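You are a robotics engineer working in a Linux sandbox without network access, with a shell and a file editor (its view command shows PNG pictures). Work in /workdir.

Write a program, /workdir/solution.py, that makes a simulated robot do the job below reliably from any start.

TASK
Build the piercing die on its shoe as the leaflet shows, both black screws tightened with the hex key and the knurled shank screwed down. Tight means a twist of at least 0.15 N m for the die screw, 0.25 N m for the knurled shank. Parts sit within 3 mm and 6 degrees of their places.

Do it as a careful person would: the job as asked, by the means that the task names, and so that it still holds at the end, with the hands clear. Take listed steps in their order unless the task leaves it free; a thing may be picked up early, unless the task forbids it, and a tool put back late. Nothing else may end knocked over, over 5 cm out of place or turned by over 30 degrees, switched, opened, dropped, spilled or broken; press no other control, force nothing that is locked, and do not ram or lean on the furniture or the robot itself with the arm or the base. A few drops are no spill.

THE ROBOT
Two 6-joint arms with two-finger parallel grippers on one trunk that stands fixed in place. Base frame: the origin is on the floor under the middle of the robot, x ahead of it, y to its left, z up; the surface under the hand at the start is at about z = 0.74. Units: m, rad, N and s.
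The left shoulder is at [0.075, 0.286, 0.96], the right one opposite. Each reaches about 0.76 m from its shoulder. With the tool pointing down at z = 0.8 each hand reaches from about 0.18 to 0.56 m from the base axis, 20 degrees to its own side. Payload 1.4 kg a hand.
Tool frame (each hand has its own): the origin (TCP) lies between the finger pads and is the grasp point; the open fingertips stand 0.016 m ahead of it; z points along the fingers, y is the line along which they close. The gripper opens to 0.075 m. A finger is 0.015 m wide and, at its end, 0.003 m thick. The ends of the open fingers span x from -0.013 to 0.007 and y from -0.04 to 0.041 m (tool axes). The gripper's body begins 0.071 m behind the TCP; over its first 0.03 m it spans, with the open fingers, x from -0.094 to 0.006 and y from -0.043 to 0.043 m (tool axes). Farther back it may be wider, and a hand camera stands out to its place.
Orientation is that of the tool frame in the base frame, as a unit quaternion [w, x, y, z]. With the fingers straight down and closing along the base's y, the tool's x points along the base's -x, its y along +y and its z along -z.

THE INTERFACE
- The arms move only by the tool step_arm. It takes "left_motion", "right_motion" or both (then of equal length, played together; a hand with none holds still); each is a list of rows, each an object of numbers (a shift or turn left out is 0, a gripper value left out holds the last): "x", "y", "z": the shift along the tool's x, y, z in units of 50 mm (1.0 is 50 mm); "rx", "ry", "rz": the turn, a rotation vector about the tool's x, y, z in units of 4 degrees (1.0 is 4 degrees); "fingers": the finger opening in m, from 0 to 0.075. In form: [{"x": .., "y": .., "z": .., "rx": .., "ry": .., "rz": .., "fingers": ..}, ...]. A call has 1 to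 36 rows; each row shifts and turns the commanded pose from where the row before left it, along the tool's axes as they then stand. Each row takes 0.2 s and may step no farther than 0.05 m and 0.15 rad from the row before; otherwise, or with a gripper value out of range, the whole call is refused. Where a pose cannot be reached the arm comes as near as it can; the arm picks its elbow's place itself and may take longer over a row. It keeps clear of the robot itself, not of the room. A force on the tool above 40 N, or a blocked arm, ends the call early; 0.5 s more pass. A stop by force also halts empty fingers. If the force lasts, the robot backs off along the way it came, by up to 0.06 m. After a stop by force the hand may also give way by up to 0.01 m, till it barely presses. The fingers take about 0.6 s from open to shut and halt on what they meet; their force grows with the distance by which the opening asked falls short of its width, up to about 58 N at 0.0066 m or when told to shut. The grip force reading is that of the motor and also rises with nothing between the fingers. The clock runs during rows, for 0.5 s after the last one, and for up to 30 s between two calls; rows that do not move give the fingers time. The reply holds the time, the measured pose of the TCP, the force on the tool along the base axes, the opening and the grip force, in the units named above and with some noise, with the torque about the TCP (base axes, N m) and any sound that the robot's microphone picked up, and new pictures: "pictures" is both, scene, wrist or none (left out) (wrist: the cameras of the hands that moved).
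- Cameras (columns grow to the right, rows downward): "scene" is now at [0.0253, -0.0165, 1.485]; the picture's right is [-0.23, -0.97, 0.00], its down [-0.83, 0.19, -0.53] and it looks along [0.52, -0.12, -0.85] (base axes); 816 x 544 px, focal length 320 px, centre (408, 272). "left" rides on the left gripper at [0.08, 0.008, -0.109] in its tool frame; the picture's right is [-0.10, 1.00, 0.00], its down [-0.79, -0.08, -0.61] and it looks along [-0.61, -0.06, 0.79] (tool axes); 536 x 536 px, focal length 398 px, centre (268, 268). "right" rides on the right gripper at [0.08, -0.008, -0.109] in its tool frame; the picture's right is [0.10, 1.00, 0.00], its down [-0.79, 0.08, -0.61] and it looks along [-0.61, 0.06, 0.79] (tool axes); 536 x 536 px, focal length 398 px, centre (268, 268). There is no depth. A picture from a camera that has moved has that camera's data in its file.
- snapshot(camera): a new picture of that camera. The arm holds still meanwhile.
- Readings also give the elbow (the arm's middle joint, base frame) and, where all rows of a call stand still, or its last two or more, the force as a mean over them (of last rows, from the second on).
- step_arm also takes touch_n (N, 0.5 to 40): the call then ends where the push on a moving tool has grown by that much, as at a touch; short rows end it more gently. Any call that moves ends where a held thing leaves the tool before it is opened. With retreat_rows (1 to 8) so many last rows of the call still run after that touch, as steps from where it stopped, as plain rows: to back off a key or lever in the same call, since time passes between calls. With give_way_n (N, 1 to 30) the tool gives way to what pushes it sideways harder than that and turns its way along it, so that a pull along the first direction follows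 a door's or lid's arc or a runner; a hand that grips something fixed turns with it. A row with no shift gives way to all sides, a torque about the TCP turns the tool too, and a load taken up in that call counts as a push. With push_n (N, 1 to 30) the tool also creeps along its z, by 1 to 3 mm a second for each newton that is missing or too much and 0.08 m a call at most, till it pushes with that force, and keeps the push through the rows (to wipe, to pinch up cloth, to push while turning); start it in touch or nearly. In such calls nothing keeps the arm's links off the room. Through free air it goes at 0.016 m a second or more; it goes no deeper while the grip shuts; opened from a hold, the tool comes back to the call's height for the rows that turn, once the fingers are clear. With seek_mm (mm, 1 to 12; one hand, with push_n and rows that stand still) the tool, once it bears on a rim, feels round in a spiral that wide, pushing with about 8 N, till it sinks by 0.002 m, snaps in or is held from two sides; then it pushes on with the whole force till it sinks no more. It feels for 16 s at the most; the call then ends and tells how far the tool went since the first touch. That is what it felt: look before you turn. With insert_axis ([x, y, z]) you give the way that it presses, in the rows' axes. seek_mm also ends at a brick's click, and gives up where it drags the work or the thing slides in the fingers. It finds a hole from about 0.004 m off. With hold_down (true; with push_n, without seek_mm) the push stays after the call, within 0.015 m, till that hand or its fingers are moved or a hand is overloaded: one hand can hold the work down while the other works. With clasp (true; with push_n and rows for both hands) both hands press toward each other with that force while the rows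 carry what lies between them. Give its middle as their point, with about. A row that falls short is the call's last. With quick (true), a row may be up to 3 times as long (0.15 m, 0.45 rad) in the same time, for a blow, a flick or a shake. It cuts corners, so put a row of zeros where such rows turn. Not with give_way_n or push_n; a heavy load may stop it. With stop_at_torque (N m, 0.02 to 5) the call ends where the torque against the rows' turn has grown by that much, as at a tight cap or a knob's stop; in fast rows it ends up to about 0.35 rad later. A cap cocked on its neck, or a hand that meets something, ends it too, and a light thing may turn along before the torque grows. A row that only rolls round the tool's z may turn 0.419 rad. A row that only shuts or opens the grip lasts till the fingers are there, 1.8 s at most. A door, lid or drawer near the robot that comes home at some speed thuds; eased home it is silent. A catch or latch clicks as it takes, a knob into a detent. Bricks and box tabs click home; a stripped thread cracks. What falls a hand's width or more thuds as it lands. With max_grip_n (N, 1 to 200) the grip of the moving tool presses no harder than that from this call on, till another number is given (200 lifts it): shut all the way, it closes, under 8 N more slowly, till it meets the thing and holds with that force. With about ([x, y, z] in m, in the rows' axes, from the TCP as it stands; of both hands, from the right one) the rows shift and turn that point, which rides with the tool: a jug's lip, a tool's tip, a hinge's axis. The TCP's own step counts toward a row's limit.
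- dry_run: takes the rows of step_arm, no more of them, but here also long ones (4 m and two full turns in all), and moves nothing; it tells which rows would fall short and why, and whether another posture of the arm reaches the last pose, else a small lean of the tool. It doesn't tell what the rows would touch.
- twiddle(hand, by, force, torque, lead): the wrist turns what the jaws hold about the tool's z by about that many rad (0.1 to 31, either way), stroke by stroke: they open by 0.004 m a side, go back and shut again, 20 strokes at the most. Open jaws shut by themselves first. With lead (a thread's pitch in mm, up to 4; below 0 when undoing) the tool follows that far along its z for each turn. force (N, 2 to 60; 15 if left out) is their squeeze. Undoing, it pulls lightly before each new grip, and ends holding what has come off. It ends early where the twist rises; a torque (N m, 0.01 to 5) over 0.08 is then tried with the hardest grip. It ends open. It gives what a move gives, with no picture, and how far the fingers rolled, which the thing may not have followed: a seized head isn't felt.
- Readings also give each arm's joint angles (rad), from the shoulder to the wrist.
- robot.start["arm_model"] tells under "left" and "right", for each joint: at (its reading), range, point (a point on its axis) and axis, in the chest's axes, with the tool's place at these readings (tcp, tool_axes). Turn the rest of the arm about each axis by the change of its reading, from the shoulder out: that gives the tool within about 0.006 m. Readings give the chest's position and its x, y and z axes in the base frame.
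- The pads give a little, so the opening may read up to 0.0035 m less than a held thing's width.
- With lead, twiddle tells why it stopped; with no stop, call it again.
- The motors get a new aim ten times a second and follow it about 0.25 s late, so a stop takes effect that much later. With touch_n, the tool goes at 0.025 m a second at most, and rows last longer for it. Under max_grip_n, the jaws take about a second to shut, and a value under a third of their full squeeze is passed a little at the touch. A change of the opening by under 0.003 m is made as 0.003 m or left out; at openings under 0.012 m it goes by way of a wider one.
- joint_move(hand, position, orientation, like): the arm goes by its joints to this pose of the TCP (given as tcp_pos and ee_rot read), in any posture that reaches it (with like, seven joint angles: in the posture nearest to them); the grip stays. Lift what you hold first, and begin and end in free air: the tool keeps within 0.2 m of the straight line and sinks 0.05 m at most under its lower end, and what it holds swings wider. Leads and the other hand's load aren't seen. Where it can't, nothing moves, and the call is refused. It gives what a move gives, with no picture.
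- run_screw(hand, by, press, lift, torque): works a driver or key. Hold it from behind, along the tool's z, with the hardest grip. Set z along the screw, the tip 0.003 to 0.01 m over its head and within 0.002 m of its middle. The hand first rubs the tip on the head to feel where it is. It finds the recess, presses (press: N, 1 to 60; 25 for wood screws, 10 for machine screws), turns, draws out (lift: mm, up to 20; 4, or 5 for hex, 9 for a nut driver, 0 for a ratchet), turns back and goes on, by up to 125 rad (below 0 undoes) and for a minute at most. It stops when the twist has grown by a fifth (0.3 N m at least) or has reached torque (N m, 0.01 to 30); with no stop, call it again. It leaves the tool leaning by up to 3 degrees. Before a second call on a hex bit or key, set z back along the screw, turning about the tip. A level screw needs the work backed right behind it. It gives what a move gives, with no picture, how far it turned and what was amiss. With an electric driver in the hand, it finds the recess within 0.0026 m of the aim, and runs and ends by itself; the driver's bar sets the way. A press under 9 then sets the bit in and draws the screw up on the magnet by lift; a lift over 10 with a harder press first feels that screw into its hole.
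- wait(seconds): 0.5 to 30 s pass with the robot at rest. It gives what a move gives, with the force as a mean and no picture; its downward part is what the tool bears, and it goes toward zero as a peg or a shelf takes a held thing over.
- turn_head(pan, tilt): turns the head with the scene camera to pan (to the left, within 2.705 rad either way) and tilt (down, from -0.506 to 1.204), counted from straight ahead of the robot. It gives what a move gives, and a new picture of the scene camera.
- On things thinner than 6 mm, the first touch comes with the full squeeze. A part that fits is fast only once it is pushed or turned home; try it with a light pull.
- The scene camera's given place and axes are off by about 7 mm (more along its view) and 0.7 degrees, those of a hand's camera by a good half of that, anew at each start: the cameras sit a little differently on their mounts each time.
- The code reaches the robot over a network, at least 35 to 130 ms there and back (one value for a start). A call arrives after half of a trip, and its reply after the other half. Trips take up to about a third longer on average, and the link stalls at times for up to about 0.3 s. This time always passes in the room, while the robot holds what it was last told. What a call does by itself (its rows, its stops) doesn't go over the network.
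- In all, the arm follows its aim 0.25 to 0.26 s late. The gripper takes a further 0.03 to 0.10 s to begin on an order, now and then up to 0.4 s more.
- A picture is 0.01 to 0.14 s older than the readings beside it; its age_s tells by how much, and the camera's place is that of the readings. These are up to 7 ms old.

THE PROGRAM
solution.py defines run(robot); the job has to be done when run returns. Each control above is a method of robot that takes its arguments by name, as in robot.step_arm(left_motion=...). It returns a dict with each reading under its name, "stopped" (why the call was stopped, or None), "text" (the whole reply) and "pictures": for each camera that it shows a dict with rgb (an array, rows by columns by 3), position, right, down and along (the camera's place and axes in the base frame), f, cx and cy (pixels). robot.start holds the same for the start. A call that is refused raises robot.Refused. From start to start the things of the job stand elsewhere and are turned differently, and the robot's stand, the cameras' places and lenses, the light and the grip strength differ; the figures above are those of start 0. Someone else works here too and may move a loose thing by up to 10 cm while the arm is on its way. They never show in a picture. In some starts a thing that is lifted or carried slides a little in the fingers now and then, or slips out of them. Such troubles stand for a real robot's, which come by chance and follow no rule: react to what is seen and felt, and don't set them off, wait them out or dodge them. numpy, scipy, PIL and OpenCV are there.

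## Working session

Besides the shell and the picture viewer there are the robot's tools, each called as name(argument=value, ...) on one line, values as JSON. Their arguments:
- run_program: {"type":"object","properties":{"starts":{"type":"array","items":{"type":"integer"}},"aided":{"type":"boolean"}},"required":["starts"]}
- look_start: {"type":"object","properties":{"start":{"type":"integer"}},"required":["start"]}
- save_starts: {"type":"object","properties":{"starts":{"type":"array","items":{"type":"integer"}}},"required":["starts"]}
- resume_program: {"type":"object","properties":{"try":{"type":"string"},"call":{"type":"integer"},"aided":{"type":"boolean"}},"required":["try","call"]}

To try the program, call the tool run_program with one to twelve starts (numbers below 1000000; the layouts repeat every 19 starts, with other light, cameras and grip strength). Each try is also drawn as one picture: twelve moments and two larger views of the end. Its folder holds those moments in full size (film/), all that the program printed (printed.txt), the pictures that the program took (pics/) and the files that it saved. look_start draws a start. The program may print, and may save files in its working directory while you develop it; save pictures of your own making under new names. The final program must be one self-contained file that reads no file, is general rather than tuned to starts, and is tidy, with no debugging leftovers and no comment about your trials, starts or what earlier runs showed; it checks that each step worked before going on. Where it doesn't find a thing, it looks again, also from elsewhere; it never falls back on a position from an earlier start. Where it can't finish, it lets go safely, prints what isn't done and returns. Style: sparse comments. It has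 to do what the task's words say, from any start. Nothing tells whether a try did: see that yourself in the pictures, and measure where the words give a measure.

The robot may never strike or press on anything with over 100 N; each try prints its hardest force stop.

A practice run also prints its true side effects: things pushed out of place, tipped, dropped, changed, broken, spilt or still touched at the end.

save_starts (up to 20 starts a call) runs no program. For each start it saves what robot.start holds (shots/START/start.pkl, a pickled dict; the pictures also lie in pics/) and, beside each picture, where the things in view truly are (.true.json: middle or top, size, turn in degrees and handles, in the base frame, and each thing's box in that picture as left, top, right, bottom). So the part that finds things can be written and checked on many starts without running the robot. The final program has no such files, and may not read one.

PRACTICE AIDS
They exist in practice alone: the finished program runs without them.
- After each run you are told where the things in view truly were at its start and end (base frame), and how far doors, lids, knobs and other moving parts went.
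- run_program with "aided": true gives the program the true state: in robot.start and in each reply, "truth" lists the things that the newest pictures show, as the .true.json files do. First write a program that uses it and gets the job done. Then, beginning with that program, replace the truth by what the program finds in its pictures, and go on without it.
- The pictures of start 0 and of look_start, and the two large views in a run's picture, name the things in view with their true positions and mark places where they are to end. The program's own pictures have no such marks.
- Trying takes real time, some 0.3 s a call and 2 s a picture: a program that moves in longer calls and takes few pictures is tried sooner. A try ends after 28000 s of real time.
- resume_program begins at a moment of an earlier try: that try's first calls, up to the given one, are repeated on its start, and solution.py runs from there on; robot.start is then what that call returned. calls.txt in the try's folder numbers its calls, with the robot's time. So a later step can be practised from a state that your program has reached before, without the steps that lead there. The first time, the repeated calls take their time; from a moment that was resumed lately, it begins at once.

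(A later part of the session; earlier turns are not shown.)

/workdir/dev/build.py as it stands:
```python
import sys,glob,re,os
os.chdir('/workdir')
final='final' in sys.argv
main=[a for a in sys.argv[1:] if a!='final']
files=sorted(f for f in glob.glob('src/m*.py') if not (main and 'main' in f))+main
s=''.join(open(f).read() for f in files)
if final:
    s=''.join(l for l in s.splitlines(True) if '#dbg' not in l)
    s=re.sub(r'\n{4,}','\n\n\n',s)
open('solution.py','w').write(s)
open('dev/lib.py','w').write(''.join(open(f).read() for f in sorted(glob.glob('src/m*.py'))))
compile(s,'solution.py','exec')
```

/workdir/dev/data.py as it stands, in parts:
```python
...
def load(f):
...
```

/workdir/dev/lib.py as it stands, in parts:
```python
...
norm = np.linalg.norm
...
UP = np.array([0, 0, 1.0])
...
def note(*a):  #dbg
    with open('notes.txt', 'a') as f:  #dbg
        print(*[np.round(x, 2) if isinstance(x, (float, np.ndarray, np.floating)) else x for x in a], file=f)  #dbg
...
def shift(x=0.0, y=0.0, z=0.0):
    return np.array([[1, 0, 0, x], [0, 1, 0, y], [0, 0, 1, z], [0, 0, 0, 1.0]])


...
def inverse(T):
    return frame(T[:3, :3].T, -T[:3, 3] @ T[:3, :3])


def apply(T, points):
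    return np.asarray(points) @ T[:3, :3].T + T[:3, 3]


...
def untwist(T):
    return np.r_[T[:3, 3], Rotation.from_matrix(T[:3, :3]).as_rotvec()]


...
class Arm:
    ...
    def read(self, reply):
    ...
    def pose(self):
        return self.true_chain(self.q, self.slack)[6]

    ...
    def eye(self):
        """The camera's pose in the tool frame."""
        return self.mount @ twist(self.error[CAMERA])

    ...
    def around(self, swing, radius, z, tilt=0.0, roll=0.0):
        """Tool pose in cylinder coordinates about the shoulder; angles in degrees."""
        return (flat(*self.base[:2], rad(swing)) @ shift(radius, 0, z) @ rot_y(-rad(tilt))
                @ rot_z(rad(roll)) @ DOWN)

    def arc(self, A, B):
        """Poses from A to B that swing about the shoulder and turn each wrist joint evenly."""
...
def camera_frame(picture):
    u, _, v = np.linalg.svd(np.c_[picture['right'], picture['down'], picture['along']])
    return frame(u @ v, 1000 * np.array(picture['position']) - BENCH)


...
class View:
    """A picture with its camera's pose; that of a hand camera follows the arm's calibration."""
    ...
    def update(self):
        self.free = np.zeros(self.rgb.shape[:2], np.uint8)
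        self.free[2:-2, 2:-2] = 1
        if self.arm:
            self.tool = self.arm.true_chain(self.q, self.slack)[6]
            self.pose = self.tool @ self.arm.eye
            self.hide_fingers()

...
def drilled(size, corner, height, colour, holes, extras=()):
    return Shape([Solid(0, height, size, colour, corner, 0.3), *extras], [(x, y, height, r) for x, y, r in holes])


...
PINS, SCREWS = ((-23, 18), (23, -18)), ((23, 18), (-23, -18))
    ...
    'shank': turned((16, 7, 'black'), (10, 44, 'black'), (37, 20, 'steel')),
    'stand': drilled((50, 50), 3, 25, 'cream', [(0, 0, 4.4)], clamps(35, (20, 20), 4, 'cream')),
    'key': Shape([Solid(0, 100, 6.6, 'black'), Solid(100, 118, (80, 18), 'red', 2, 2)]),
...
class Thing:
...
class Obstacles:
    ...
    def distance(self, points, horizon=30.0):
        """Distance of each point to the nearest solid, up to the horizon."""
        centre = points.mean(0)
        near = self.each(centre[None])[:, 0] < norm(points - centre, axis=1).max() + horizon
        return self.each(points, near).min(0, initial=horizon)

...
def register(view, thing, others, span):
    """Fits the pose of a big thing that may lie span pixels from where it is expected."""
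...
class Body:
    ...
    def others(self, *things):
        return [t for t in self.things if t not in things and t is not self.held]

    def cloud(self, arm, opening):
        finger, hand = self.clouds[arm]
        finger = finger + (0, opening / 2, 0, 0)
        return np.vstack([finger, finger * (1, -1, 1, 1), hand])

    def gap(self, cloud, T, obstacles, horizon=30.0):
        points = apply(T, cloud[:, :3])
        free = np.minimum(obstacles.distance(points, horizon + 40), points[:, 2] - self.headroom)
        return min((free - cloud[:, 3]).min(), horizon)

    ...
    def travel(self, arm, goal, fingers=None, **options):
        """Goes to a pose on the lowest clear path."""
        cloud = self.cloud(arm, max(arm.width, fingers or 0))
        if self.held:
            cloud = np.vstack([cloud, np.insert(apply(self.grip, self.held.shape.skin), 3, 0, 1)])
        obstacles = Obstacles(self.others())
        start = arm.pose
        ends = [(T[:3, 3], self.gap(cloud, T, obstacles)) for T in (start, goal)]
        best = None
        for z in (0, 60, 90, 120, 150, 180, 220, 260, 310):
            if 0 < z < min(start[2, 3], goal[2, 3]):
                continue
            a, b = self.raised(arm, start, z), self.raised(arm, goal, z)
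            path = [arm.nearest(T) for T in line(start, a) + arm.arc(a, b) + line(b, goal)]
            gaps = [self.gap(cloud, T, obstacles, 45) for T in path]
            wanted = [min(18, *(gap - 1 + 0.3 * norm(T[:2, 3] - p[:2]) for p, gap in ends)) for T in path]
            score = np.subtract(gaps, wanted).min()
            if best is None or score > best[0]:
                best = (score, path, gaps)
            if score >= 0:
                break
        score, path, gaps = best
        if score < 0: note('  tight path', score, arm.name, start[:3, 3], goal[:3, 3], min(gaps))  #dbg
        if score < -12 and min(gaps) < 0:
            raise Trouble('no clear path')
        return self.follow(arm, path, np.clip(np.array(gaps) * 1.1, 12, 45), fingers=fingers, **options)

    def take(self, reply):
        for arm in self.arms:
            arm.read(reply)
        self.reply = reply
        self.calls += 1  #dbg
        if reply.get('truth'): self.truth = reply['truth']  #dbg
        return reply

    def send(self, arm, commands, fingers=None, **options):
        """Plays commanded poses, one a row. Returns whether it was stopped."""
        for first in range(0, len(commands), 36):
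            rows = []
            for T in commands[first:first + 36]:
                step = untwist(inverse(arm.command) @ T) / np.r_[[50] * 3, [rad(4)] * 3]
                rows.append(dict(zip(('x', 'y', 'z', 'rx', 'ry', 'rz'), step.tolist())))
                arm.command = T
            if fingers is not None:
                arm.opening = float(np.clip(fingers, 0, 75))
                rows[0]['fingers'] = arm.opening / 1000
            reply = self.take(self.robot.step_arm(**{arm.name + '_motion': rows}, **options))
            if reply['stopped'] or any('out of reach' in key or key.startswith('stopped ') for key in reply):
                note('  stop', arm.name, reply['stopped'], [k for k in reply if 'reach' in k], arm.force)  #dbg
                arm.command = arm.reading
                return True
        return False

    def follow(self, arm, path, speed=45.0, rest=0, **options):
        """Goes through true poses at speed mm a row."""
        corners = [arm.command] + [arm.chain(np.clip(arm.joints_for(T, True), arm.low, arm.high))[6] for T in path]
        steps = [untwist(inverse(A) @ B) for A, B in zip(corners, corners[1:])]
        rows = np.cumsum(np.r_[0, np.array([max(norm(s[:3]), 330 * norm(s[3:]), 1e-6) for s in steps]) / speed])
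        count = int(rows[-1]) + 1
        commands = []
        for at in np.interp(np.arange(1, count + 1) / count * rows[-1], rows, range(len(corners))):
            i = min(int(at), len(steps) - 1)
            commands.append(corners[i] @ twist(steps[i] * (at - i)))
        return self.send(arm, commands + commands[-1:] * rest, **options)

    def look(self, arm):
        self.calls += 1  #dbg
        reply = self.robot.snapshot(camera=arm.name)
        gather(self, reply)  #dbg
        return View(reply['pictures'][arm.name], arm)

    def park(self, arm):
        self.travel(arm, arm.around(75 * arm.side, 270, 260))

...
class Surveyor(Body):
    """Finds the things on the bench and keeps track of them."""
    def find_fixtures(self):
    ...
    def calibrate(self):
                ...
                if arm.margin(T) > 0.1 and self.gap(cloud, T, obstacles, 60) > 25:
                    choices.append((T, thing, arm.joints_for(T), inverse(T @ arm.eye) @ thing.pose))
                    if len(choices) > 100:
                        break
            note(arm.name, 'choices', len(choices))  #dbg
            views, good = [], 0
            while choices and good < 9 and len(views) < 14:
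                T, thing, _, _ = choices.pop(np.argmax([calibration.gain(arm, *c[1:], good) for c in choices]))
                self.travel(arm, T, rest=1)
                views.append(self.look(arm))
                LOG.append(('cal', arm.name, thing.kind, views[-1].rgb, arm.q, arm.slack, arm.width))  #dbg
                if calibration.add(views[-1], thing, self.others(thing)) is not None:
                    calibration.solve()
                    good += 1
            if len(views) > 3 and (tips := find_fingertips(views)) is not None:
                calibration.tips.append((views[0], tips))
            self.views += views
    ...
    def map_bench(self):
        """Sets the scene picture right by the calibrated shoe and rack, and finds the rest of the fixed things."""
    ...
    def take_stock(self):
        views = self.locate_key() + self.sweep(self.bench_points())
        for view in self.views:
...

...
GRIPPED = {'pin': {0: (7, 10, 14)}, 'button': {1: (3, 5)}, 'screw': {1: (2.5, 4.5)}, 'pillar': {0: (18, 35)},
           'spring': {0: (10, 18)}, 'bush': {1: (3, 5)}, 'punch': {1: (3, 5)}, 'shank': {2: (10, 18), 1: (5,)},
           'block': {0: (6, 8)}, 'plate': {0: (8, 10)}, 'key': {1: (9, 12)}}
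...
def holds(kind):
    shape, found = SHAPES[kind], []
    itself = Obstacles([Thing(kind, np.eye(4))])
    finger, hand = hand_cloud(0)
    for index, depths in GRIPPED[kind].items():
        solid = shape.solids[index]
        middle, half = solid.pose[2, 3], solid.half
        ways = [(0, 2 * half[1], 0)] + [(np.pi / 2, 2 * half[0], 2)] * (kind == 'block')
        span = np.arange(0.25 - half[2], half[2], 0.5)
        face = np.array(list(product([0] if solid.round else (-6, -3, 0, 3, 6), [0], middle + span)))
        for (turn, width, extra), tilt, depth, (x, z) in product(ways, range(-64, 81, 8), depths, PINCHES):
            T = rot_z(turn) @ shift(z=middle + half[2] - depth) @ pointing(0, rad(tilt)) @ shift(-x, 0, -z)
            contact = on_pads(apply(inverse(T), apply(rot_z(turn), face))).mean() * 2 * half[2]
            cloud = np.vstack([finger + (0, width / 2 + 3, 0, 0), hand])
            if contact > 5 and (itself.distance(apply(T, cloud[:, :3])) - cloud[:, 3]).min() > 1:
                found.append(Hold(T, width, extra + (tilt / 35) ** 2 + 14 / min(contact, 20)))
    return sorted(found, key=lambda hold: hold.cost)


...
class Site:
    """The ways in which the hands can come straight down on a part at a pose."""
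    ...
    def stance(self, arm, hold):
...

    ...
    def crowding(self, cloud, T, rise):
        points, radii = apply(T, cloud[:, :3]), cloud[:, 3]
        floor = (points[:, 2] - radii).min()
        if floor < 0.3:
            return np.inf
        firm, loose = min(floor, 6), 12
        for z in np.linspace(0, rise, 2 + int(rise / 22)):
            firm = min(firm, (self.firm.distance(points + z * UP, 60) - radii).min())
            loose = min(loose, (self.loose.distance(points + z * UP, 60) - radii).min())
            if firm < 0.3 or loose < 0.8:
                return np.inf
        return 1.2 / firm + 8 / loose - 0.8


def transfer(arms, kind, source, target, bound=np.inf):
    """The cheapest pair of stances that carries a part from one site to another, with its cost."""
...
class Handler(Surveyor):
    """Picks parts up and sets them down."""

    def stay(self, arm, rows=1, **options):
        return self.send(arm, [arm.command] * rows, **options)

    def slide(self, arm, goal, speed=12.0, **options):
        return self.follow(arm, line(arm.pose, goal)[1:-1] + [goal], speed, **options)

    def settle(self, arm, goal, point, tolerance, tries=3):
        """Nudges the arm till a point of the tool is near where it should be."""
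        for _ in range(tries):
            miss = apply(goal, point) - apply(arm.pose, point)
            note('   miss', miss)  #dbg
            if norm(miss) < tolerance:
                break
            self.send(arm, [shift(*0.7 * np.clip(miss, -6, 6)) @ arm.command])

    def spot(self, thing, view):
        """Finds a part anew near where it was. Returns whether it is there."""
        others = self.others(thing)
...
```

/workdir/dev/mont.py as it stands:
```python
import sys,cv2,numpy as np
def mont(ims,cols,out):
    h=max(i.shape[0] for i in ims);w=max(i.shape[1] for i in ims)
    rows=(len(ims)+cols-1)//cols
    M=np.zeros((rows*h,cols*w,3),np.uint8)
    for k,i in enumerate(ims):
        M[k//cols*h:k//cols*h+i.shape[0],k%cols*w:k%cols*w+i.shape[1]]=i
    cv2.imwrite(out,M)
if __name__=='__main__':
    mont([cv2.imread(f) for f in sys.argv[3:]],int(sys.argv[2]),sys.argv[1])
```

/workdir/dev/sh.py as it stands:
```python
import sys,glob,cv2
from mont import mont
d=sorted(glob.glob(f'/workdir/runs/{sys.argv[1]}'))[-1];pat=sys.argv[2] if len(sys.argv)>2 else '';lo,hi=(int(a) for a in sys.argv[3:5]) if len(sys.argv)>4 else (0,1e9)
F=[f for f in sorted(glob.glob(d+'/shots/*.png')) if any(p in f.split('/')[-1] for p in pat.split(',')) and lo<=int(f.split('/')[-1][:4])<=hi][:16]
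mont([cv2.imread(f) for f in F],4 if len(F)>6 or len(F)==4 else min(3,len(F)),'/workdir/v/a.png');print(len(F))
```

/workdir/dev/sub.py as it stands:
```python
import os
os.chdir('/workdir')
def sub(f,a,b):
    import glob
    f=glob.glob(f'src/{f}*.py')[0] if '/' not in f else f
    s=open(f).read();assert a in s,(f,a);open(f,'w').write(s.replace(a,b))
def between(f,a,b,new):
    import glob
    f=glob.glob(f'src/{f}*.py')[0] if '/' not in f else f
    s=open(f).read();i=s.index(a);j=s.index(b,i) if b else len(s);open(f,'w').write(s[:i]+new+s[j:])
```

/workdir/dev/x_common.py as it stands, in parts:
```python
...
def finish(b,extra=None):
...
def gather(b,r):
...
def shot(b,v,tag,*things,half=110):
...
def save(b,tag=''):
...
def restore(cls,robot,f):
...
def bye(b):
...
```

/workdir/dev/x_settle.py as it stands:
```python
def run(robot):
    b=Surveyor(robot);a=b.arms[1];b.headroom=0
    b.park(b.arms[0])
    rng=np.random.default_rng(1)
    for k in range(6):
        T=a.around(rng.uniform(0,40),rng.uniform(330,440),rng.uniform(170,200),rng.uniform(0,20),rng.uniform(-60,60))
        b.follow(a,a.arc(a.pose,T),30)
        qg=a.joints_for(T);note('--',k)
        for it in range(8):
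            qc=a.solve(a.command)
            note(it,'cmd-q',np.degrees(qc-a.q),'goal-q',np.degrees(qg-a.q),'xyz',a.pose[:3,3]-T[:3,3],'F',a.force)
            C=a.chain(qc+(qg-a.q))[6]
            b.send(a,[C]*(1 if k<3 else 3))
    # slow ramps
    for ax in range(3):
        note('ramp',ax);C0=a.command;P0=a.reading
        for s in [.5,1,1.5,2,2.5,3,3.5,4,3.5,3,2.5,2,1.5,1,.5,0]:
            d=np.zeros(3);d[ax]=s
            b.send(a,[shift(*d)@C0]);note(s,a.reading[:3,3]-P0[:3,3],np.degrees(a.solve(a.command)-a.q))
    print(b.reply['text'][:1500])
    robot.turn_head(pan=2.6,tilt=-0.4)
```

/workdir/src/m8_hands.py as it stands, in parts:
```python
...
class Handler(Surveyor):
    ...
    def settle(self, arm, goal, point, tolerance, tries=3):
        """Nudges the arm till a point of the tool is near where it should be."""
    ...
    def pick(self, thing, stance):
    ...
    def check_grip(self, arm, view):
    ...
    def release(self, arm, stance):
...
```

resume_program(try="015_start1", call=45)

```text
start 1: the program ran to its end; ended at 122 s after 4 calls; force stops 0; side effects: none; picture: runs/016_start1/film.png
truly, at the start (base frame, m): guide pillar middle [0.493, 0.22, 0.801], turned -90.0 degrees; dowel pin middle [0.571, 0.049, 0.757], turned -74.0 degrees; die button middle [0.655, 0.178, 0.752], turned 39.0 degrees; die spring middle [0.592, -0.161, 0.765], turned 62.0 degrees; punch middle [0.355, -0.022, 0.764], turned 161.0 degrees; guide pillar middle [0.493, 0.17, 0.801], turned -90.0 degrees; dowel pin middle [0.605, 0.137, 0.757], turned 37.0 degrees; die button middle [0.375, 0.023, 0.752], turned -173.0 degrees; die spring middle [0.535, -0.288, 0.765], turned 70.0 degrees; guide bush middle [0.48, -0.378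, 0.753], turned -77.0 degrees; punch middle [0.273, -0.118, 0.764], turned -120.0 degrees; die block middle [0.356, -0.33, 0.748], turned 153.0 degrees; punch plate middle [0.361, -0.175, 0.749], turned 80.0 degrees; die screw middle [0.599, -0.094, 0.745], turned 7.0 degrees; die screw middle [0.57, 0.097, 0.745], turned -115.0 degrees; knurled shank middle [0.651, 0.09, 0.759], turned 116.0 degrees
truly, at the end (base frame, m): guide pillar middle [0.493, 0.22, 0.801], turned -90.0 degrees; guide bush middle [0.35, -0.593, 0.753], turned 149.0 degrees; guide pillar middle [0.493, 0.17, 0.801], turned -90.0 degrees; die screw middle [0.57, 0.097, 0.745], turned -115.0 degrees; knurled shank middle [0.651, 0.09, 0.759], turned 116.0 degrees; red hex key middle [0.568, -0.49, 0.805], turned -90.0 degrees; leaflet middle [0.781, -0.188, 0.873], turned -87.0 degrees
time_s: 116.7
left_tcp_pos: [0.1294, 0.5658, 1.0007]
left_ee_rot: [0.002, -0.585, 0.811, 0.021]
left_contact_force: [-0.7, -1.2, 0.7]
left_ft_torque: [-0.02, -0.03, -0.05]
left_gripper_width: 0.075
left_grasp_force: 0.0
left_joint angles: [-1.29, 0.154, 0.0, 1.573, 1.386, 1.6, -0.04]
left_elbow: [0.0772, 0.358, 1.221]
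right_tcp_pos: [0.5302, -0.4439, 0.991]
right_ee_rot: [0.129, 0.716, 0.686, 0.027]
right_contact_force: [8.1, -2.9, 2.0]
right_ft_torque: [0.01, 0.07, 0.03]
right_gripper_width: 0.075
right_grasp_force: 0.0
right_joint angles: [-0.361, 0.77, 0.0, 0.723, 1.395, 1.632, 1.244]
right_elbow: [0.25, -0.3721, 1.15]
right joints allow a turn about the tool's z of: [0.698, -0.349]
chest position: [-0.0001, -0.0, 0.96]
chest axes: [[1.0, 0.0, 0.0], [0.0, 1.0, 0.0], [0.0, 0.0, 1.0]]
head pan, tilt: [0.0, 1.0]
[ 0.5  -0.35  1.08]
[-0.361, 0.77, 0.0, 0.728, 1.395, 1.632, 1.244] [0.5293, -0.4436, 0.9892] [5.9, -2.9, 2.2] [0.251, -0.372, 1.15]
[ 0.5  -0.35  1.08]
```

```bash
cd /workdir; ls runs/016_start1/pics; cat runs/016_start1/calls.txt | tail -5; python - <<'E'
import sys;sys.path.insert(0,'dev')
import cv2,glob
from mont import mont
F=['runs/015_start1/pics/062_right.png']+sorted(glob.glob('runs/016_start1/pics/*right.png'))[-2:]
for f in F: print(f,open(f.replace('png','json')).read())
mont([cv2.imread(f)[:300,100:400] for f in F],3,'v/a.png')
E
```

```text
063_right.json
063_right.png
065_right.json
065_right.png
066_scene.json
066_scene.png
45 116.7 s step_arm
46 116.7 s snapshot
47 119.3 s wait
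48 119.3 s snapshot
49 122.1 s turn_head
runs/015_start1/pics/062_right.png {"position": [0.5034, -0.3497, 1.0841], "right": [0.976, 0.0704, 0.2061], "down": [-0.1017, -0.6897, 0.717], "along": [0.1926, -0.7207, -0.666], "f": 397.9, "cx": 268.0, "cy": 268.0, "age_s": 0.026}
runs/016_start1/pics/063_right.png {"position": [0.5035, -0.3499, 1.0843], "right": [0.976, 0.0699, 0.2062], "down": [-0.102, -0.69, 0.7167], "along": [0.1924, -0.7205, -0.6663], "f": 397.9, "cx": 268.0, "cy": 268.0, "age_s": 0.026}
runs/016_start1/pics/065_right.png {"position": [0.5032, -0.3497, 1.083], "right": [0.977, 0.0701, 0.201], "down": [-0.0979, -0.6905, 0.7166], "along": [0.189, -0.7199, -0.6679], "f": 397.9, "cx": 268.0, "cy": 268.0, "age_s": 0.033}
```

View /workdir/v/a.png

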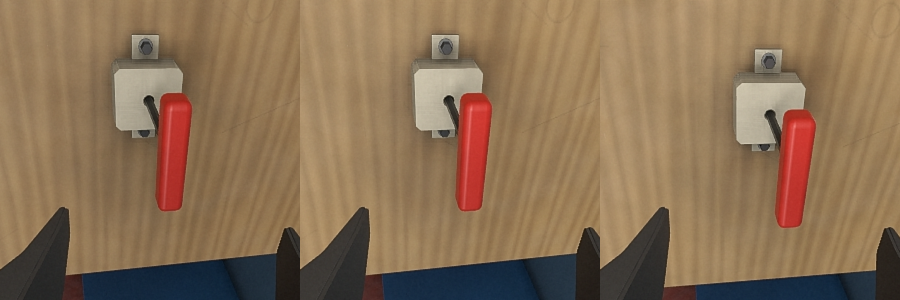

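```bash
cd /workdir; cat > dev/x_b.py <<'E'


def run(robot):
    b=Surveyor(robot);a=b.arms[1];b.headroom=0
    A=a.pose;B=a.around(-38,470,218,10,70)
    for speed,rest in((45,0),(45,3),(20,0),(12,0)):
      for T in (B,A):
        b.follow(a,a.arc(a.pose,T),speed,rest=rest);t0=b.reply['time_s'];P=[];R=a.reading
        for k in range(5):
            r=robot.snapshot(camera='right');P.append((r['time_s']-t0 if 'time_s' in r else k,r['pictures']['right']))
            if k>0: b.take(robot.wait(seconds=.5))
        g=lambda p:cv2.cvtColor(p['rgb'],cv2.COLOR_RGB2GRAY)[:200,100:436].astype(np.float32)
        w=cv2.createHanningWindow((336,200),cv2.CV_32F)
        note(speed,rest,*[np.r_[t,cv2.phaseCorrelate(g(p),g(P[-1][1]),w)[0],norm(camera_frame(p)[:3,3]-camera_frame(P[-1][1])[:3,3])] for t,p in P[:-1]])
    robot.turn_head(pan=2.6,tilt=-0.4)
E
sed -i 's/b=Surveyor(robot);/robot.start["pictures"]=pickle.load(open("\/workdir\/shots\/1\/start.pkl","rb"))["pictures"];b=Surveyor(robot);/' dev/x_b.py
python dev/build.py dev/x_common.py dev/x_b.py
```

```text
(no output)
```

resume_program(try="015_start1", call=45)

```text
start 1: the program ran to its end; ended at 218 s after 85 calls; force stops 0; side effects: none; picture: runs/017_start1/film.png
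truly, at the start (base frame, m): guide pillar middle [0.493, 0.22, 0.801], turned -90.0 degrees; dowel pin middle [0.571, 0.049, 0.757], turned -74.0 degrees; die button middle [0.655, 0.178, 0.752], turned 39.0 degrees; die spring middle [0.592, -0.161, 0.765], turned 62.0 degrees; punch middle [0.355, -0.022, 0.764], turned 161.0 degrees; guide pillar middle [0.493, 0.17, 0.801], turned -90.0 degrees; dowel pin middle [0.605, 0.137, 0.757], turned 37.0 degrees; die button middle [0.375, 0.023, 0.752], turned -173.0 degrees; die spring middle [0.535, -0.288, 0.765], turned 70.0 degrees; guide bush middle [0.48, -0.378, 0.753], turned -77.0 degrees; punch middle [0.273, -0.118, 0.764], turned -120.0 degrees; die block middle [0.356, -0.33, 0.748], turned 153.0 degrees; punch plate middle [0.361, -0.175, 0.749], turned 80.0 degrees; die screw middle [0.599, -0.094, 0.745], turned 7.0 degrees; die screw middle [0.57, 0.097, 0.745], turned -115.0 degrees; knurled shank middle [0.651, 0.09, 0.759], turned 116.0 degrees
truly, at the end (base frame, m): guide bush middle [0.35, -0.593, 0.753], turned 149.0 degrees; red hex key middle [0.568, -0.49, 0.805], turned -90.0 degrees
```

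```bash
cd /workdir; cat runs/017_start1/notes.txt
```

```text
45 0 [  0.   -17.03   8.06   1.57] [  1.   -12.07   6.7    1.24] [2.   0.07 0.21 0.  ] [ 3.   -0.1   0.06  0.  ]
45 0 [ 0.   17.86 12.06  1.12] [ 1.   16.31 11.1   1.21] [2.   0.06 0.07 0.1 ] [3.   0.02 0.03 0.1 ]
45 3 [ 0.   -0.04  0.05  0.1 ] [ 1.   -0.01  0.1   0.1 ] [ 2.   -0.05  0.04  0.1 ] [3.   0.09 0.05 0.  ]
45 3 [0.   0.03 0.05 0.17] [1.   0.02 0.03 0.17] [2.   0.01 0.03 0.14] [3.   0.03 0.01 0.1 ]
20 0 [0.   0.07 0.   0.22] [ 1.   -0.13  0.12  0.14] [2.   0.08 0.09 0.1 ] [ 3.   -0.01  0.05  0.1 ]
20 0 [ 0.   -0.03  0.14  0.1 ] [ 1.   -0.09  0.12  0.14] [ 2.   -0.02  0.08  0.1 ] [ 3.   -0.04  0.05  0.  ]
12 0 [ 0.   -0.1   0.69  0.24] [ 1.   -0.73  0.04  0.3 ] [ 2.   -0.05 -0.    0.1 ] [ 3.   -0.    0.03  0.1 ]
12 0 [ 0.   -3.35 -2.33  0.77] [ 1.   -3.39 -2.32  0.77] [ 2.   -3.43 -2.37  0.77] [ 3.   -3.56 -2.44  0.81]
```

```bash
cd /workdir; PYTHONPATH=dev python - <<'E'
from sub import *
between('m5',"    def look(","    def park(",'''    def stay(self, arm, rows=1, **options):
        return self.send(arm, [arm.command] * rows, **options)

    def look(self, arm):
        """A picture taken with the arm at rest."""
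        for _ in range(3):
            self.calls += 1  #dbg
            reply = self.robot.snapshot(camera=arm.name)
            gather(self, reply)  #dbg
            picture = reply['pictures'][arm.name]
            if norm((camera_frame(picture) - arm.reading @ arm.mount)[:3, 3]) < 0.6:
                break
            note('  still moving')  #dbg
            self.stay(arm, 2)
        return View(picture, arm)

''')
sub('m5',"12, 45), fingers=fingers, **options)","12, 45), 3, fingers=fingers, **options)")
sub('m6',", rest=1)",")")
sub('m8',", rest=1)",")")
between('m8',"    def stay(","    def slide(","")
sub('m3',"drilled((50, 50), 3, 25,","drilled((50, 50), 3, 25,")
E
cat > dev/x_b.py <<'E'


def run(robot):
    b=Handler(robot);b.find_fixtures();gather(b,b.reply);b.calibrate();b.map_bench()
    b.take_stock();save(b)
    bye(b);finish(b)
E
python dev/build.py dev/x_common.py dev/x_b.py
```

```text
(no output)
```

run_program(starts=[1])

```text
start 1: the program ran to its end; ended at 374 s after 316 calls; force stops 0; side effects: none; picture: runs/018_start1/film.png
truly, at the start (base frame, m): guide pillar middle [0.493, 0.22, 0.801], turned -90.0 degrees; dowel pin middle [0.571, 0.049, 0.757], turned -74.0 degrees; die button middle [0.655, 0.178, 0.752], turned 39.0 degrees; die spring middle [0.592, -0.161, 0.765], turned 62.0 degrees; punch middle [0.355, -0.022, 0.764], turned 161.0 degrees; guide pillar middle [0.493, 0.17, 0.801], turned -90.0 degrees; dowel pin middle [0.605, 0.137, 0.757], turned 37.0 degrees; die button middle [0.375, 0.023, 0.752], turned -173.0 degrees; die spring middle [0.535, -0.288, 0.765], turned 70.0 degrees; guide bush middle [0.48, -0.378, 0.753], turned -77.0 degrees; punch middle [0.273, -0.118, 0.764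], turned -120.0 degrees; die block middle [0.356, -0.33, 0.748], turned 153.0 degrees; punch plate middle [0.361, -0.175, 0.749], turned 80.0 degrees; die screw middle [0.599, -0.094, 0.745], turned 7.0 degrees; die screw middle [0.57, 0.097, 0.745], turned -115.0 degrees; knurled shank middle [0.651, 0.09, 0.759], turned 116.0 degrees
truly, at the end (base frame, m): guide bush middle [0.35, -0.593, 0.753], turned 149.0 degrees
```

```bash
cd /workdir; grep -v -E "sight|overview" runs/018_start1/notes.txt
```

```text
left choices 101
  still moving
  still moving
  still moving
  still moving
  still moving
  still moving
  still moving
  still moving
  still moving
  still moving
  still moving
  still moving
  still moving
  still moving
  still moving
  still moving
  still moving
  still moving
  still moving
  still moving
  still moving
  still moving
  still moving
  still moving
right choices 101
  still moving
  still moving
  still moving
  still moving
  still moving
  still moving
  tight path -6.37 right [318.75 115.86 222.26] [ 168.65 -126.38  234.32] 11.63
  still moving
  still moving
  still moving
  still moving
  still moving
  still moving
  still moving
  still moving
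  still moving
  still moving
  still moving
  still moving
  still moving
  still moving
  still moving
left [ 0.05  0.38 -0.57  0.77 -0.94  2.79  0.07  0.23  0.35  1.55  0.01] [-0.36  1.7   2.24] [ 0.1  -1.05] [-4.97 -0.09 -7.57] [-0.01  0.31  0.04]
right [-0.58 -0.05 -0.19  2.37  0.66 -0.34  0.02  0.14  0.18  1.46  0.03] [ 0.99 -1.61 -0.48] [-0.07 -0.52] [-1.41 -1.05  9.3 ] [-0.15  0.11 -0.19]
resid [0.23 0.42 0.39 0.19 0.08 0.08 1.58] [array([ 449.09, -113.1 ,   89.64]), array([431.45, 167.38,  89.59])]
  still moving
  still moving
  still moving
  still moving
  still moving
  still moving
  still moving
  still moving
  still moving
  still moving
  still moving
  still moving
  still moving
  still moving
  still moving
sweep 8 5 0 0
key 1.92 4.44 0.57 [-3.5  3.   0. ] [ 558.86 -492.9     5.27] 89.91
stand 2.1 4.22 0.39 [-1.  -1.5  0. ] [ 557.26 -493.77    2.65] 89.91
  still moving
  still moving
  still moving
  still moving
  still moving
  still moving
  still moving
  still moving
  still moving
  still moving
  still moving
  still moving
  still moving
  still moving
  still moving
  still moving
  still moving
  still moving
  still moving
  still moving
  still moving
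  still moving
  still moving
  still moving
  still moving
  still moving
  still moving
  still moving
  still moving
  still moving
  still moving
  still moving
  still moving
  still moving
  still moving
  still moving
  still moving
  still moving
  still moving
  still moving
  still moving
  still moving
  still moving
  still moving
  still moving
  still moving
  still moving
  still moving
  still moving
  still moving
  still moving
  still moving
  still moving
  still moving
  still moving
  still moving
  still moving
  still moving
  still moving
  still moving
  still moving
sweep 574 28 92 22
  part plate [ 351.4  -177.91    9.  ] 0 1.89 18275 7.65
  part block [ 345.64 -334.74    8.  ] 0 2.06 9422 6.69
  part shank [644.31  87.26  19.06] 108 2.26 4764 7.98
  part spring [ 524.96 -291.94   25.  ] 0 2.02 3437 7.85
  part spring [ 584.64 -164.89   25.  ] 0 1.95 3398 7.87
  part bush [ 470.49 -380.42   13.5 ] 0 1.94 2276 7.85
  part bush [ 337.92 -598.01   13.5 ] 0 1.86 2187 7.95
  part button [649.71 174.96  12.5 ] 0 1.78 1186 7.89
  part button [367.31  21.2   12.5 ] 0 1.56 833 8.0
  part punch [346.86 -24.79  23.5 ] 0 2.14 723 7.95
  part punch [ 264.   -120.36   23.5 ] 0 2.14 716 6.35
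  part pin [598.43 134.43  17.5 ] 0 2.83 431 7.91
  part screw [589.88 -96.96   6.13] 81 1.52 662 7.98
  part pillar [487.81 217.97  61.  ] 0 1.48 674 6.19
  part pin [564.02  45.64  17.5 ] 0 2.53 392 8.0
  part screw [ 224.9  -367.43    6.13] 81 1.49 507 0.63
  part pillar [488.44 167.98  61.  ] 0 0.84 368 5.61
== state 313 
```

```bash
cd /workdir; PYTHONPATH=dev python - <<'E'
from sub import *
between('m5',"    def look(","    def park(",'''    def look(self, arm):
        self.stay(arm, 2, pictures='wrist')
        gather(self, self.reply)  #dbg
        return View(self.reply['pictures'][arm.name], arm)

''')
sub('m5',"12, 45), 3, fingers=fingers, **options)","12, 45), fingers=fingers, **options)")
sub('m5',"speed=45.0, rest=0, **options","speed=45.0, **options")
sub('m5',"commands + commands[-1:] * rest,","commands,")
E
cat > dev/x_b.py <<'E'


def run(robot):
    b=Handler(robot);b.find_fixtures();gather(b,b.reply);b.calibrate();b.map_bench()
    b.take_stock();save(b)
    bye(b);finish(b)
E
python dev/build.py dev/x_common.py dev/x_b.py
```

```text
(no output)
```

run_program(starts=[1])

```text
start 1: the program ran to its end; ended at 258 s after 111 calls; force stops 0; side effects: none; picture: runs/019_start1/film.png
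truly, at the start (base frame, m): guide pillar middle [0.493, 0.22, 0.801], turned -90.0 degrees; dowel pin middle [0.571, 0.049, 0.757], turned -74.0 degrees; die button middle [0.655, 0.178, 0.752], turned 39.0 degrees; die spring middle [0.592, -0.161, 0.765], turned 62.0 degrees; punch middle [0.355, -0.022, 0.764], turned 161.0 degrees; guide pillar middle [0.493, 0.17, 0.801], turned -90.0 degrees; dowel pin middle [0.605, 0.137, 0.757], turned 37.0 degrees; die button middle [0.375, 0.023, 0.752], turned -173.0 degrees; die spring middle [0.535, -0.288, 0.765], turned 70.0 degrees; guide bush middle [0.48, -0.378, 0.753], turned -77.0 degrees; punch middle [0.273, -0.118, 0.764], turned -120.0 degrees; die block middle [0.356, -0.33, 0.748], turned 153.0 degrees; punch plate middle [0.361, -0.175, 0.749], turned 80.0 degrees; die screw middle [0.599, -0.094, 0.745], turned 7.0 degrees; die screw middle [0.57, 0.097, 0.745], turned -115.0 degrees; knurled shank middle [0.651, 0.09, 0.759], turned 116.0 degrees
truly, at the end (base frame, m): guide pillar middle [0.493, 0.22, 0.801], turned -90.0 degrees; dowel pin middle [0.571, 0.049, 0.757], turned -74.0 degrees; die button middle [0.655, 0.178, 0.752], turned 39.0 degrees; guide bush middle [0.35, -0.593, 0.753], turned 149.0 degrees; punch middle [0.355, -0.022, 0.764], turned 161.0 degrees; guide pillar middle [0.493, 0.17, 0.801], turned -90.0 degrees; die button middle [0.375, 0.023, 0.752], turned -173.0 degrees; die spring middle [0.535, -0.288, 0.765], turned 70.0 degrees; guide bush middle [0.48, -0.378, 0.753], turned -77.0 degrees; punch middle [0.273, -0.118, 0.764], turned -120.0 degrees; die block middle [0.356, -0.33, 0.748], turned 153.0 degrees; punch plate middle [0.361, -0.175, 0.749], turned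 80.0 degrees; die screw middle [0.599, -0.094, 0.745], turned 7.0 degrees; die screw middle [0.57, 0.097, 0.745], turned -115.0 degrees; knurled shank middle [0.651, 0.09, 0.759], turned 116.0 degrees
```

```bash
cd /workdir; grep -v -E "sight|overview" runs/019_start1/notes.txt; tail -5 runs/019_start1/calls.txt
```

```text
left choices 101
right choices 101
  tight path -5.15 right [319.66 117.1  221.95] [ 169.87 -125.54  234.32] 12.85
left [-0.18  0.44 -0.33  0.52 -1.01  2.91  0.06  0.24  0.36  1.45  0.01] [0.13 1.71 3.04] [ 0.14 -1.1 ] [-5.16 -0.14 -7.63] [-0.05  0.36  0.03]
right [-0.65 -0.06 -0.27  2.41  0.68 -0.33  0.03  0.18  0.2   1.67  0.03] [ 0.9  -2.39 -0.84] [ 0.01 -0.61] [-1.19 -0.93  9.18] [-0.1   0.04 -0.21]
resid [0.4  0.26 0.28 0.18 0.08 0.06 1.87] [array([ 448.3 , -114.27,   89.6 ]), array([431.22, 165.98,  89.51])]
sweep 8 5 0 0
key 1.89 4.38 0.5 [-0.5  2.5  0. ] [ 557.19 -494.24    5.75] 89.52
stand 2.12 4.24 0.42 [-0.5 -1.   0. ] [ 556.82 -494.46    1.35] 89.74
sweep 572 28 93 26
  part plate [ 352.06 -179.04    9.  ] 0 1.88 19077 7.39
  part block [ 345.03 -334.24    8.  ] 0 2.1 9193 7.74
  part shank [645.03  84.28  19.06] 108 2.21 4203 7.97
  part spring [ 583.13 -165.6    25.  ] 0 1.95 3536 7.99
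  part spring [ 525.65 -291.7    25.  ] 0 1.95 3362 7.76
  part bush [ 469.6  -381.22   13.5 ] 0 2.06 2439 8.0
  part bush [ 337.98 -596.27   13.5 ] 0 1.89 2114 5.71
  part button [649.62 173.35  12.5 ] 0 1.91 1229 7.98
  part button [367.47  19.35  12.5 ] 0 1.64 879 7.96
  part pillar [487.15 215.01  61.  ] 0 2.25 1007 5.93
  part punch [346.6  -25.79  23.5 ] 0 2.12 704 7.95
  part pin [597.82 132.55  17.5 ] 0 2.95 454 8.0
  part punch [ 263.46 -121.94   23.5 ] 0 1.96 683 7.88
  part pin [563.03  44.55  17.5 ] 0 2.8 434 8.0
  part screw [588.94 -97.86   6.13] 81 1.37 593 7.97
  part pillar [488.22 166.01  61.  ] 0 1.31 576 4.64
  part screw [563.96  94.69   6.13] 81 0.9 405 7.98
== state 108 
107 242.2 s step_arm
108 243.1 s step_arm
109 254.3 s step_arm
110 255.1 s step_arm
111 257.9 s turn_head
```

```bash
cd /workdir; cat >> src/m8_hands.py <<'E'

    def correction(self, view, host):
        """How a view has the world shifted, judged by a thing that stays put."""
        held = [self.held] if self.held else []
        fit = register(view, host, self.others(host) + held, 7)
        note('  host', host.kind, fit.share, fit.count, untwist(inverse(host.pose) @ fit.pose) * [1, 1, 1, 57, 57, 57])  #dbg
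        shot(self, view, 'host', *held, Thing(host.kind, fit.pose))  #dbg
        return fit.pose @ inverse(host.pose) if fit.share > 0.5 else np.eye(4)

    def downward(self, arm):
        return (-arm.command[2, :3]).tolist()
E
cat > dev/x_c.py <<'E'


def put(b,t,target,mouth,host,off=(0,0,0),force=12):
    t0=time.process_time()
    src=Site(b,t,t.pose);dst=Site(b,t,target,mouth-target[2,3]+14)
    c,s0,s1=transfer(b.arms,t.kind,src,dst)
    a=s0.arm
    note(t.kind,'plan',a.name,c,s0.hold.cost,s0.cost,s1.cost,'tilt',np.degrees(np.arccos(-s0.hold.pose[2,2])),s0.hold.pose[:3,3],time.process_time()-t0)
    b.pick(t,s0)
    b.travel(a,shift(z=s1.rise)@s1.part@inverse(b.grip))
    v=b.look(a);b.check_grip(a,v);C=b.correction(v,host)
    part=shift(*off)@C@s1.part
    goal=shift(z=mouth-target[2,3]+3)@part@inverse(b.grip)
    b.slide(a,goal,6);b.settle(a,goal,b.grip[:3,3],1.0)
    v=b.look(a);b.check_grip(a,v);C=b.correction(v,host);part=C@s1.part
    def err(tag): note('   ',tag,(a.pose@b.grip)[:3,3]-part[:3,3],'F',a.force,'w',a.width,b.reply['stopped'],b.reply['time_s'])
    err('above');save(b,'above')
    depth=mouth-target[2,3]+3+4
    st=b.send(a,[shift(z=-depth*k/10)@a.command for k in range(1,11)],touch_n=force);err('touch')
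    note(b.reply['text'].split('time_s')[0],[ (k,v) for k,v in b.reply.items() if not k.startswith(('left','right','chest','head','text','time','pictures'))])
    if (a.pose@b.grip)[2,3]>mouth-3:
        b.stay(a,3,push_n=force,seek_mm=5,insert_axis=b.downward(a));err('seek')
        note(b.reply['text'].split('time_s')[0],[ (k,v) for k,v in b.reply.items() if not k.startswith(('left','right','chest','head','text','time','pictures'))])
        a.command=a.reading
    v=b.look(a);b.check_grip(a,v);b.correction(v,host)
    b.release(a,s1)
    t.pose=target;t.firm=True
    shot(b,b.look(a),'after',t,host);save(b,t.kind)

def run(robot):
    b=restore(Handler,robot,'019_start1/state108.pkl')
    K=lambda k:[t for t in b.things if t.kind==k]
    for t,p,off in zip(K('pin'),PINS,((0,0,0),(2.5,0,0))):
        put(b,t,b.shoe.pose@shift(*p,6),25,b.shoe,off)
    robot.turn_head(pan=0,tilt=1)
E
python dev/build.py dev/x_common.py dev/x_c.py
```

```text
(no output)
```

resume_program(try="019_start1", call=108)

```text
start 1: the program crashed; ended at 243 s after 0 calls; force stops 0; side effects: none; picture: runs/020_start1/film.png
truly, at the start (base frame, m): guide pillar middle [0.493, 0.22, 0.801], turned -90.0 degrees; dowel pin middle [0.571, 0.049, 0.757], turned -74.0 degrees; die button middle [0.655, 0.178, 0.752], turned 39.0 degrees; die spring middle [0.592, -0.161, 0.765], turned 62.0 degrees; punch middle [0.355, -0.022, 0.764], turned 161.0 degrees; guide pillar middle [0.493, 0.17, 0.801], turned -90.0 degrees; dowel pin middle [0.605, 0.137, 0.757], turned 37.0 degrees; die button middle [0.375, 0.023, 0.752], turned -173.0 degrees; die spring middle [0.535, -0.288, 0.765], turned 70.0 degrees; guide bush middle [0.48, -0.378, 0.753], turned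 -77.0 degrees; punch middle [0.273, -0.118, 0.764], turned -120.0 degrees; die block middle [0.356, -0.33, 0.748], turned 153.0 degrees; punch plate middle [0.361, -0.175, 0.749], turned 80.0 degrees; die screw middle [0.599, -0.094, 0.745], turned 7.0 degrees; die screw middle [0.57, 0.097, 0.745], turned -115.0 degrees; knurled shank middle [0.651, 0.09, 0.759], turned 116.0 degrees
truly, at the end (base frame, m): guide pillar middle [0.493, 0.22, 0.801], turned -90.0 degrees; dowel pin middle [0.571, 0.049, 0.757], turned -74.0 degrees; die button middle [0.655, 0.178, 0.752], turned 39.0 degrees; die spring middle [0.592, -0.161, 0.765], turned 62.0 degrees; guide bush middle [0.35, -0.593, 0.753], turned 149.0 degrees; punch middle [0.355, -0.022, 0.764], turned 161.0 degrees; guide pillar middle [0.493, 0.17, 0.801], turned -90.0 degrees; dowel pin middle [0.605, 0.137, 0.757], turned 37.0 degrees; die button middle [0.375, 0.023, 0.752], turned -173.0 degrees; die spring middle [0.535, -0.288, 0.765], turned 70.0 degrees; guide bush middle [0.48, -0.378, 0.753], turned -77.0 degrees; punch middle [0.273, -0.118, 0.764], turned -120.0 degrees; die block middle [0.356, -0.33, 0.748], turned 153.0 degrees; punch plate middle [0.361, -0.175, 0.749], turned 80.0 degrees; die screw middle [0.599, -0.094, 0.745], turned 7.0 degrees; die screw middle [0.57, 0.097, 0.745], turned -115.0 degrees
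Traceback (most recent call last):
  File "solution.py", line 1603, in run
    put(b,t,b.shoe.pose@shift(*p,6),25,b.shoe,off)
    ~~~^^^^^^^^^^^^^^^^^^^^^^^^^^^^^^^^^^^^^^^^^^^
  File "solution.py", line 1575, in put
    c,s0,s1=transfer(b.arms,t.kind,src,dst)
    ^^^^^^^
TypeError: cannot unpack non-iterable NoneType object
```

```bash
cd /workdir; cat runs/020_start1/notes.txt; python dev/sh.py 020_start1
```

```text
cat: runs/020_start1/notes.txt: No such file or directory
Traceback (most recent call last):
  File "/workdir/dev/sh.py", line 5, in <module>
    mont([cv2.imread(f) for f in F],4 if len(F)>6 or len(F)==4 else min(3,len(F)),'/workdir/v/a.png');print(len(F))
    ~~~~^^^^^^^^^^^^^^^^^^^^^^^^^^^^^^^^^^^^^^^^^^^^^^^^^^^^^^^^^^^^^^^^^^^^^^^^^^^^^^^^^^^^^^^^^^^^^
  File "/workdir/dev/mont.py", line 3, in mont
    h=max(i.shape[0] for i in ims);w=max(i.shape[1] for i in ims)
ValueError: max() iterable argument is empty
```

View /workdir/v/a.png

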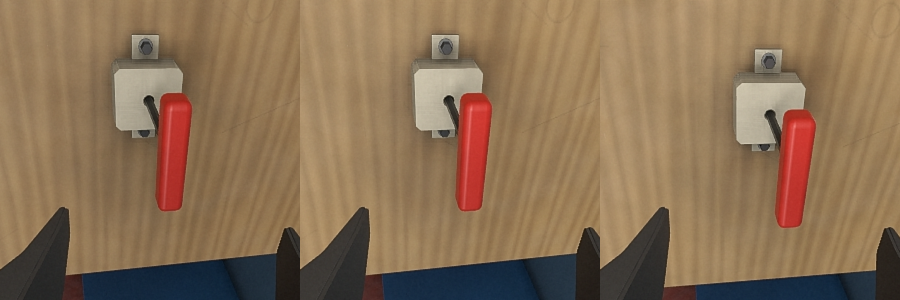

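```bash
cd /workdir/dev; export OMP_NUM_THREADS=1 OPENBLAS_NUM_THREADS=1; cat >> data.py <<'E'
def state(f):
    b=Handler.__new__(Handler);b.__dict__.update(pickle.load(open('/workdir/runs/'+f,'rb')));return b
def tilt_of(h): return round(np.degrees(np.arctan2(h.pose[0,2],-h.pose[2,2])))
E
python - <<'E'
from data import *
b=state('019_start1/state108.pkl')
for k in GRIPPED: H=holds(k);print(k,len(H),sorted({tilt_of(h) for h in H}),[round(h.cost,1) for h in H[:3]])
for t in b.things:
  if t.kind=='pin':
    src=Site(b,t,t.pose);dst=Site(b,t,b.shoe.pose@shift(*PINS[0],6),33)
    for a in b.arms:
        print(t.middle,a.name,[(tilt_of(h),round(s.cost,1)) for h in holds('pin') if (s:=src.stance(a,h))][:12])
        print('   dst',[(tilt_of(h),round(s.cost,1)) for h in holds('pin') if (s:=dst.stance(a,h))][:12])
E
```

```text
pin 0 [] []
button 0 [] []
screw 0 [] []
pillar 0 [] []
spring 0 [] []
bush 0 [] []
punch 0 [] []
shank 0 [] []
block 0 [] []
plate 0 [] []
key 0 [] []
[597.82 132.55  17.5 ] left []
   dst []
[597.82 132.55  17.5 ] right []
   dst []
[563.03  44.55  17.5 ] left []
   dst []
[563.03  44.55  17.5 ] right []
   dst []
```

```bash
cd /workdir; export OMP_NUM_THREADS=1 OPENBLAS_NUM_THREADS=1; PYTHONPATH=dev python - <<'E'
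from sub import *
sub('m7',"itself.distance(apply(T, cloud[:, :3]))","itself.distance(apply(T, cloud[:, :3]), 70)")
sub('m7',"z * UP, 60)","z * UP, 70)")
sub('m5',"horizon + 40)","horizon + 50)")
E
python dev/build.py dev/x_common.py dev/x_c.py; cd dev; python - <<'E'
from data import *
b=state('019_start1/state108.pkl')
for k in GRIPPED: H=holds(k);print(k,len(H),sorted({tilt_of(h) for h in H}),[round(h.cost,1) for h in H[:3]])
for t in b.things:
  if t.kind=='pin':
    src=Site(b,t,t.pose);dst=Site(b,t,b.shoe.pose@shift(*PINS[0],6),33)
    t0=time.time();c,s,d=transfer(b.arms,'pin',src,dst);print(time.time()-t0,c,s.arm.name,tilt_of(s.hold),s.cost,d.cost,s.opening,s.hold.pose[:3,3])
E
```

```text
pin 171 [-64, -56, -48, -40, -32, -24, -16, -8, 0, 8, 16, 24, 32, 40, 48, 56, 64, 72, 80] [np.float64(0.7), 0.7, 0.7]
button 114 [-64, -56, -48, -40, -32, -24, -16, -8, 0, 8, 16, 24, 32, 40, 48, 56, 64, 72, 80] [np.float64(1.6), np.float64(1.6), np.float64(1.6)]
screw 114 [-64, -56, -48, -40, -32, -24, -16, -8, 0, 8, 16, 24, 32, 40, 48, 56, 64, 72, 80] [np.float64(1.8), np.float64(1.8), np.float64(1.8)]
pillar 114 [-64, -56, -48, -40, -32, -24, -16, -8, 0, 8, 16, 24, 32, 40, 48, 56, 64, 72, 80] [0.7, 0.7, 0.7]
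spring 114 [-64, -56, -48, -40, -32, -24, -16, -8, 0, 8, 16, 24, 32, 40, 48, 56, 64, 72, 80] [0.7, 0.7, 0.7]
bush 114 [-64, -56, -48, -40, -32, -24, -16, -8, 0, 8, 16, 24, 32, 40, 48, 56, 64, 72, 80] [np.float64(1.6), np.float64(1.6), np.float64(1.6)]
punch 114 [-64, -56, -48, -40, -32, -24, -16, -8, 0, 8, 16, 24, 32, 40, 48, 56, 64, 72, 80] [np.float64(2.0), np.float64(2.0), np.float64(2.0)]
shank 171 [-64, -56, -48, -40, -32, -24, -16, -8, 0, 8, 16, 24, 32, 40, 48, 56, 64, 72, 80] [0.7, 0.7, 0.7]
block 228 [-64, -56, -48, -40, -32, -24, -16, -8, 0, 8, 16, 24, 32, 40, 48, 56, 64, 72, 80] [np.float64(0.9), np.float64(0.9), np.float64(0.9)]
plate 88 [-48, -40, -32, -24, -16, -8, 0, 8, 16, 24, 32, 40, 48, 56, 64, 72] [np.float64(0.8), np.float64(0.8), np.float64(0.8)]
key 114 [-64, -56, -48, -40, -32, -24, -16, -8, 0, 8, 16, 24, 32, 40, 48, 56, 64, 72, 80] [np.float64(0.8), np.float64(0.8), np.float64(0.8)]
0.32562685012817383 3.4220190367320615 left 24 0.7330414151099806 1.0013822356416016 24.0 [-3.05  0.   39.78]
0.3312530517578125 3.319451458895564 left 24 0.6304738372734829 1.0013822356416016 24.0 [-3.05  0.   39.78]
```

resume_program(try="019_start1", call=108)

```text
start 1: the program ran to its end; ended at 290 s after 38 calls; force stops 0; side effects: none; picture: runs/021_start1/film.png
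truly, at the start (base frame, m): guide pillar middle [0.493, 0.22, 0.801], turned -90.0 degrees; dowel pin middle [0.571, 0.049, 0.757], turned -74.0 degrees; die button middle [0.655, 0.178, 0.752], turned 39.0 degrees; die spring middle [0.592, -0.161, 0.765], turned 62.0 degrees; punch middle [0.355, -0.022, 0.764], turned 161.0 degrees; guide pillar middle [0.493, 0.17, 0.801], turned -90.0 degrees; dowel pin middle [0.605, 0.137, 0.757], turned 37.0 degrees; die button middle [0.375, 0.023, 0.752], turned -173.0 degrees; die spring middle [0.535, -0.288, 0.765], turned 70.0 degrees; guide bush middle [0.48, -0.378, 0.753], turned -77.0 degrees; punch middle [0.273, -0.118, 0.764], turned -120.0 degrees; die block middle [0.356, -0.33, 0.748], turned 153.0 degrees; punch plate middle [0.361, -0.175, 0.749], turned 80.0 degrees; die screw middle [0.599, -0.094, 0.745], turned 7.0 degrees; die screw middle [0.57, 0.097, 0.745], turned -115.0 degrees; knurled shank middle [0.651, 0.09, 0.759], turned 116.0 degrees
truly, at the end (base frame, m): dowel pin middle [0.476, -0.087, 0.762], turned -90.0 degrees; die button middle [0.655, 0.178, 0.752], turned 39.0 degrees; die spring middle [0.592, -0.161, 0.765], turned 62.0 degrees; guide bush middle [0.35, -0.593, 0.753], turned 149.0 degrees; punch middle [0.355, -0.022, 0.764], turned 161.0 degrees; dowel pin middle [0.44, -0.133, 0.762], turned -23.0 degrees; die button middle [0.375, 0.023, 0.752], turned -173.0 degrees; die spring middle [0.535, -0.288, 0.765], turned 70.0 degrees; guide bush middle [0.48, -0.378, 0.753], turned -77.0 degrees; punch middle [0.273, -0.118, 0.764], turned -120.0 degrees; die block middle [0.356, -0.33, 0.748], turned 153.0 degrees; punch plate middle [0.361, -0.175, 0.749], turned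 80.0 degrees; die screw middle [0.599, -0.094, 0.745], turned 7.0 degrees; leaflet middle [0.781, -0.188, 0.873], turned -87.0 degrees; red hex key middle [0.568, -0.49, 0.805], turned -90.0 degrees
```

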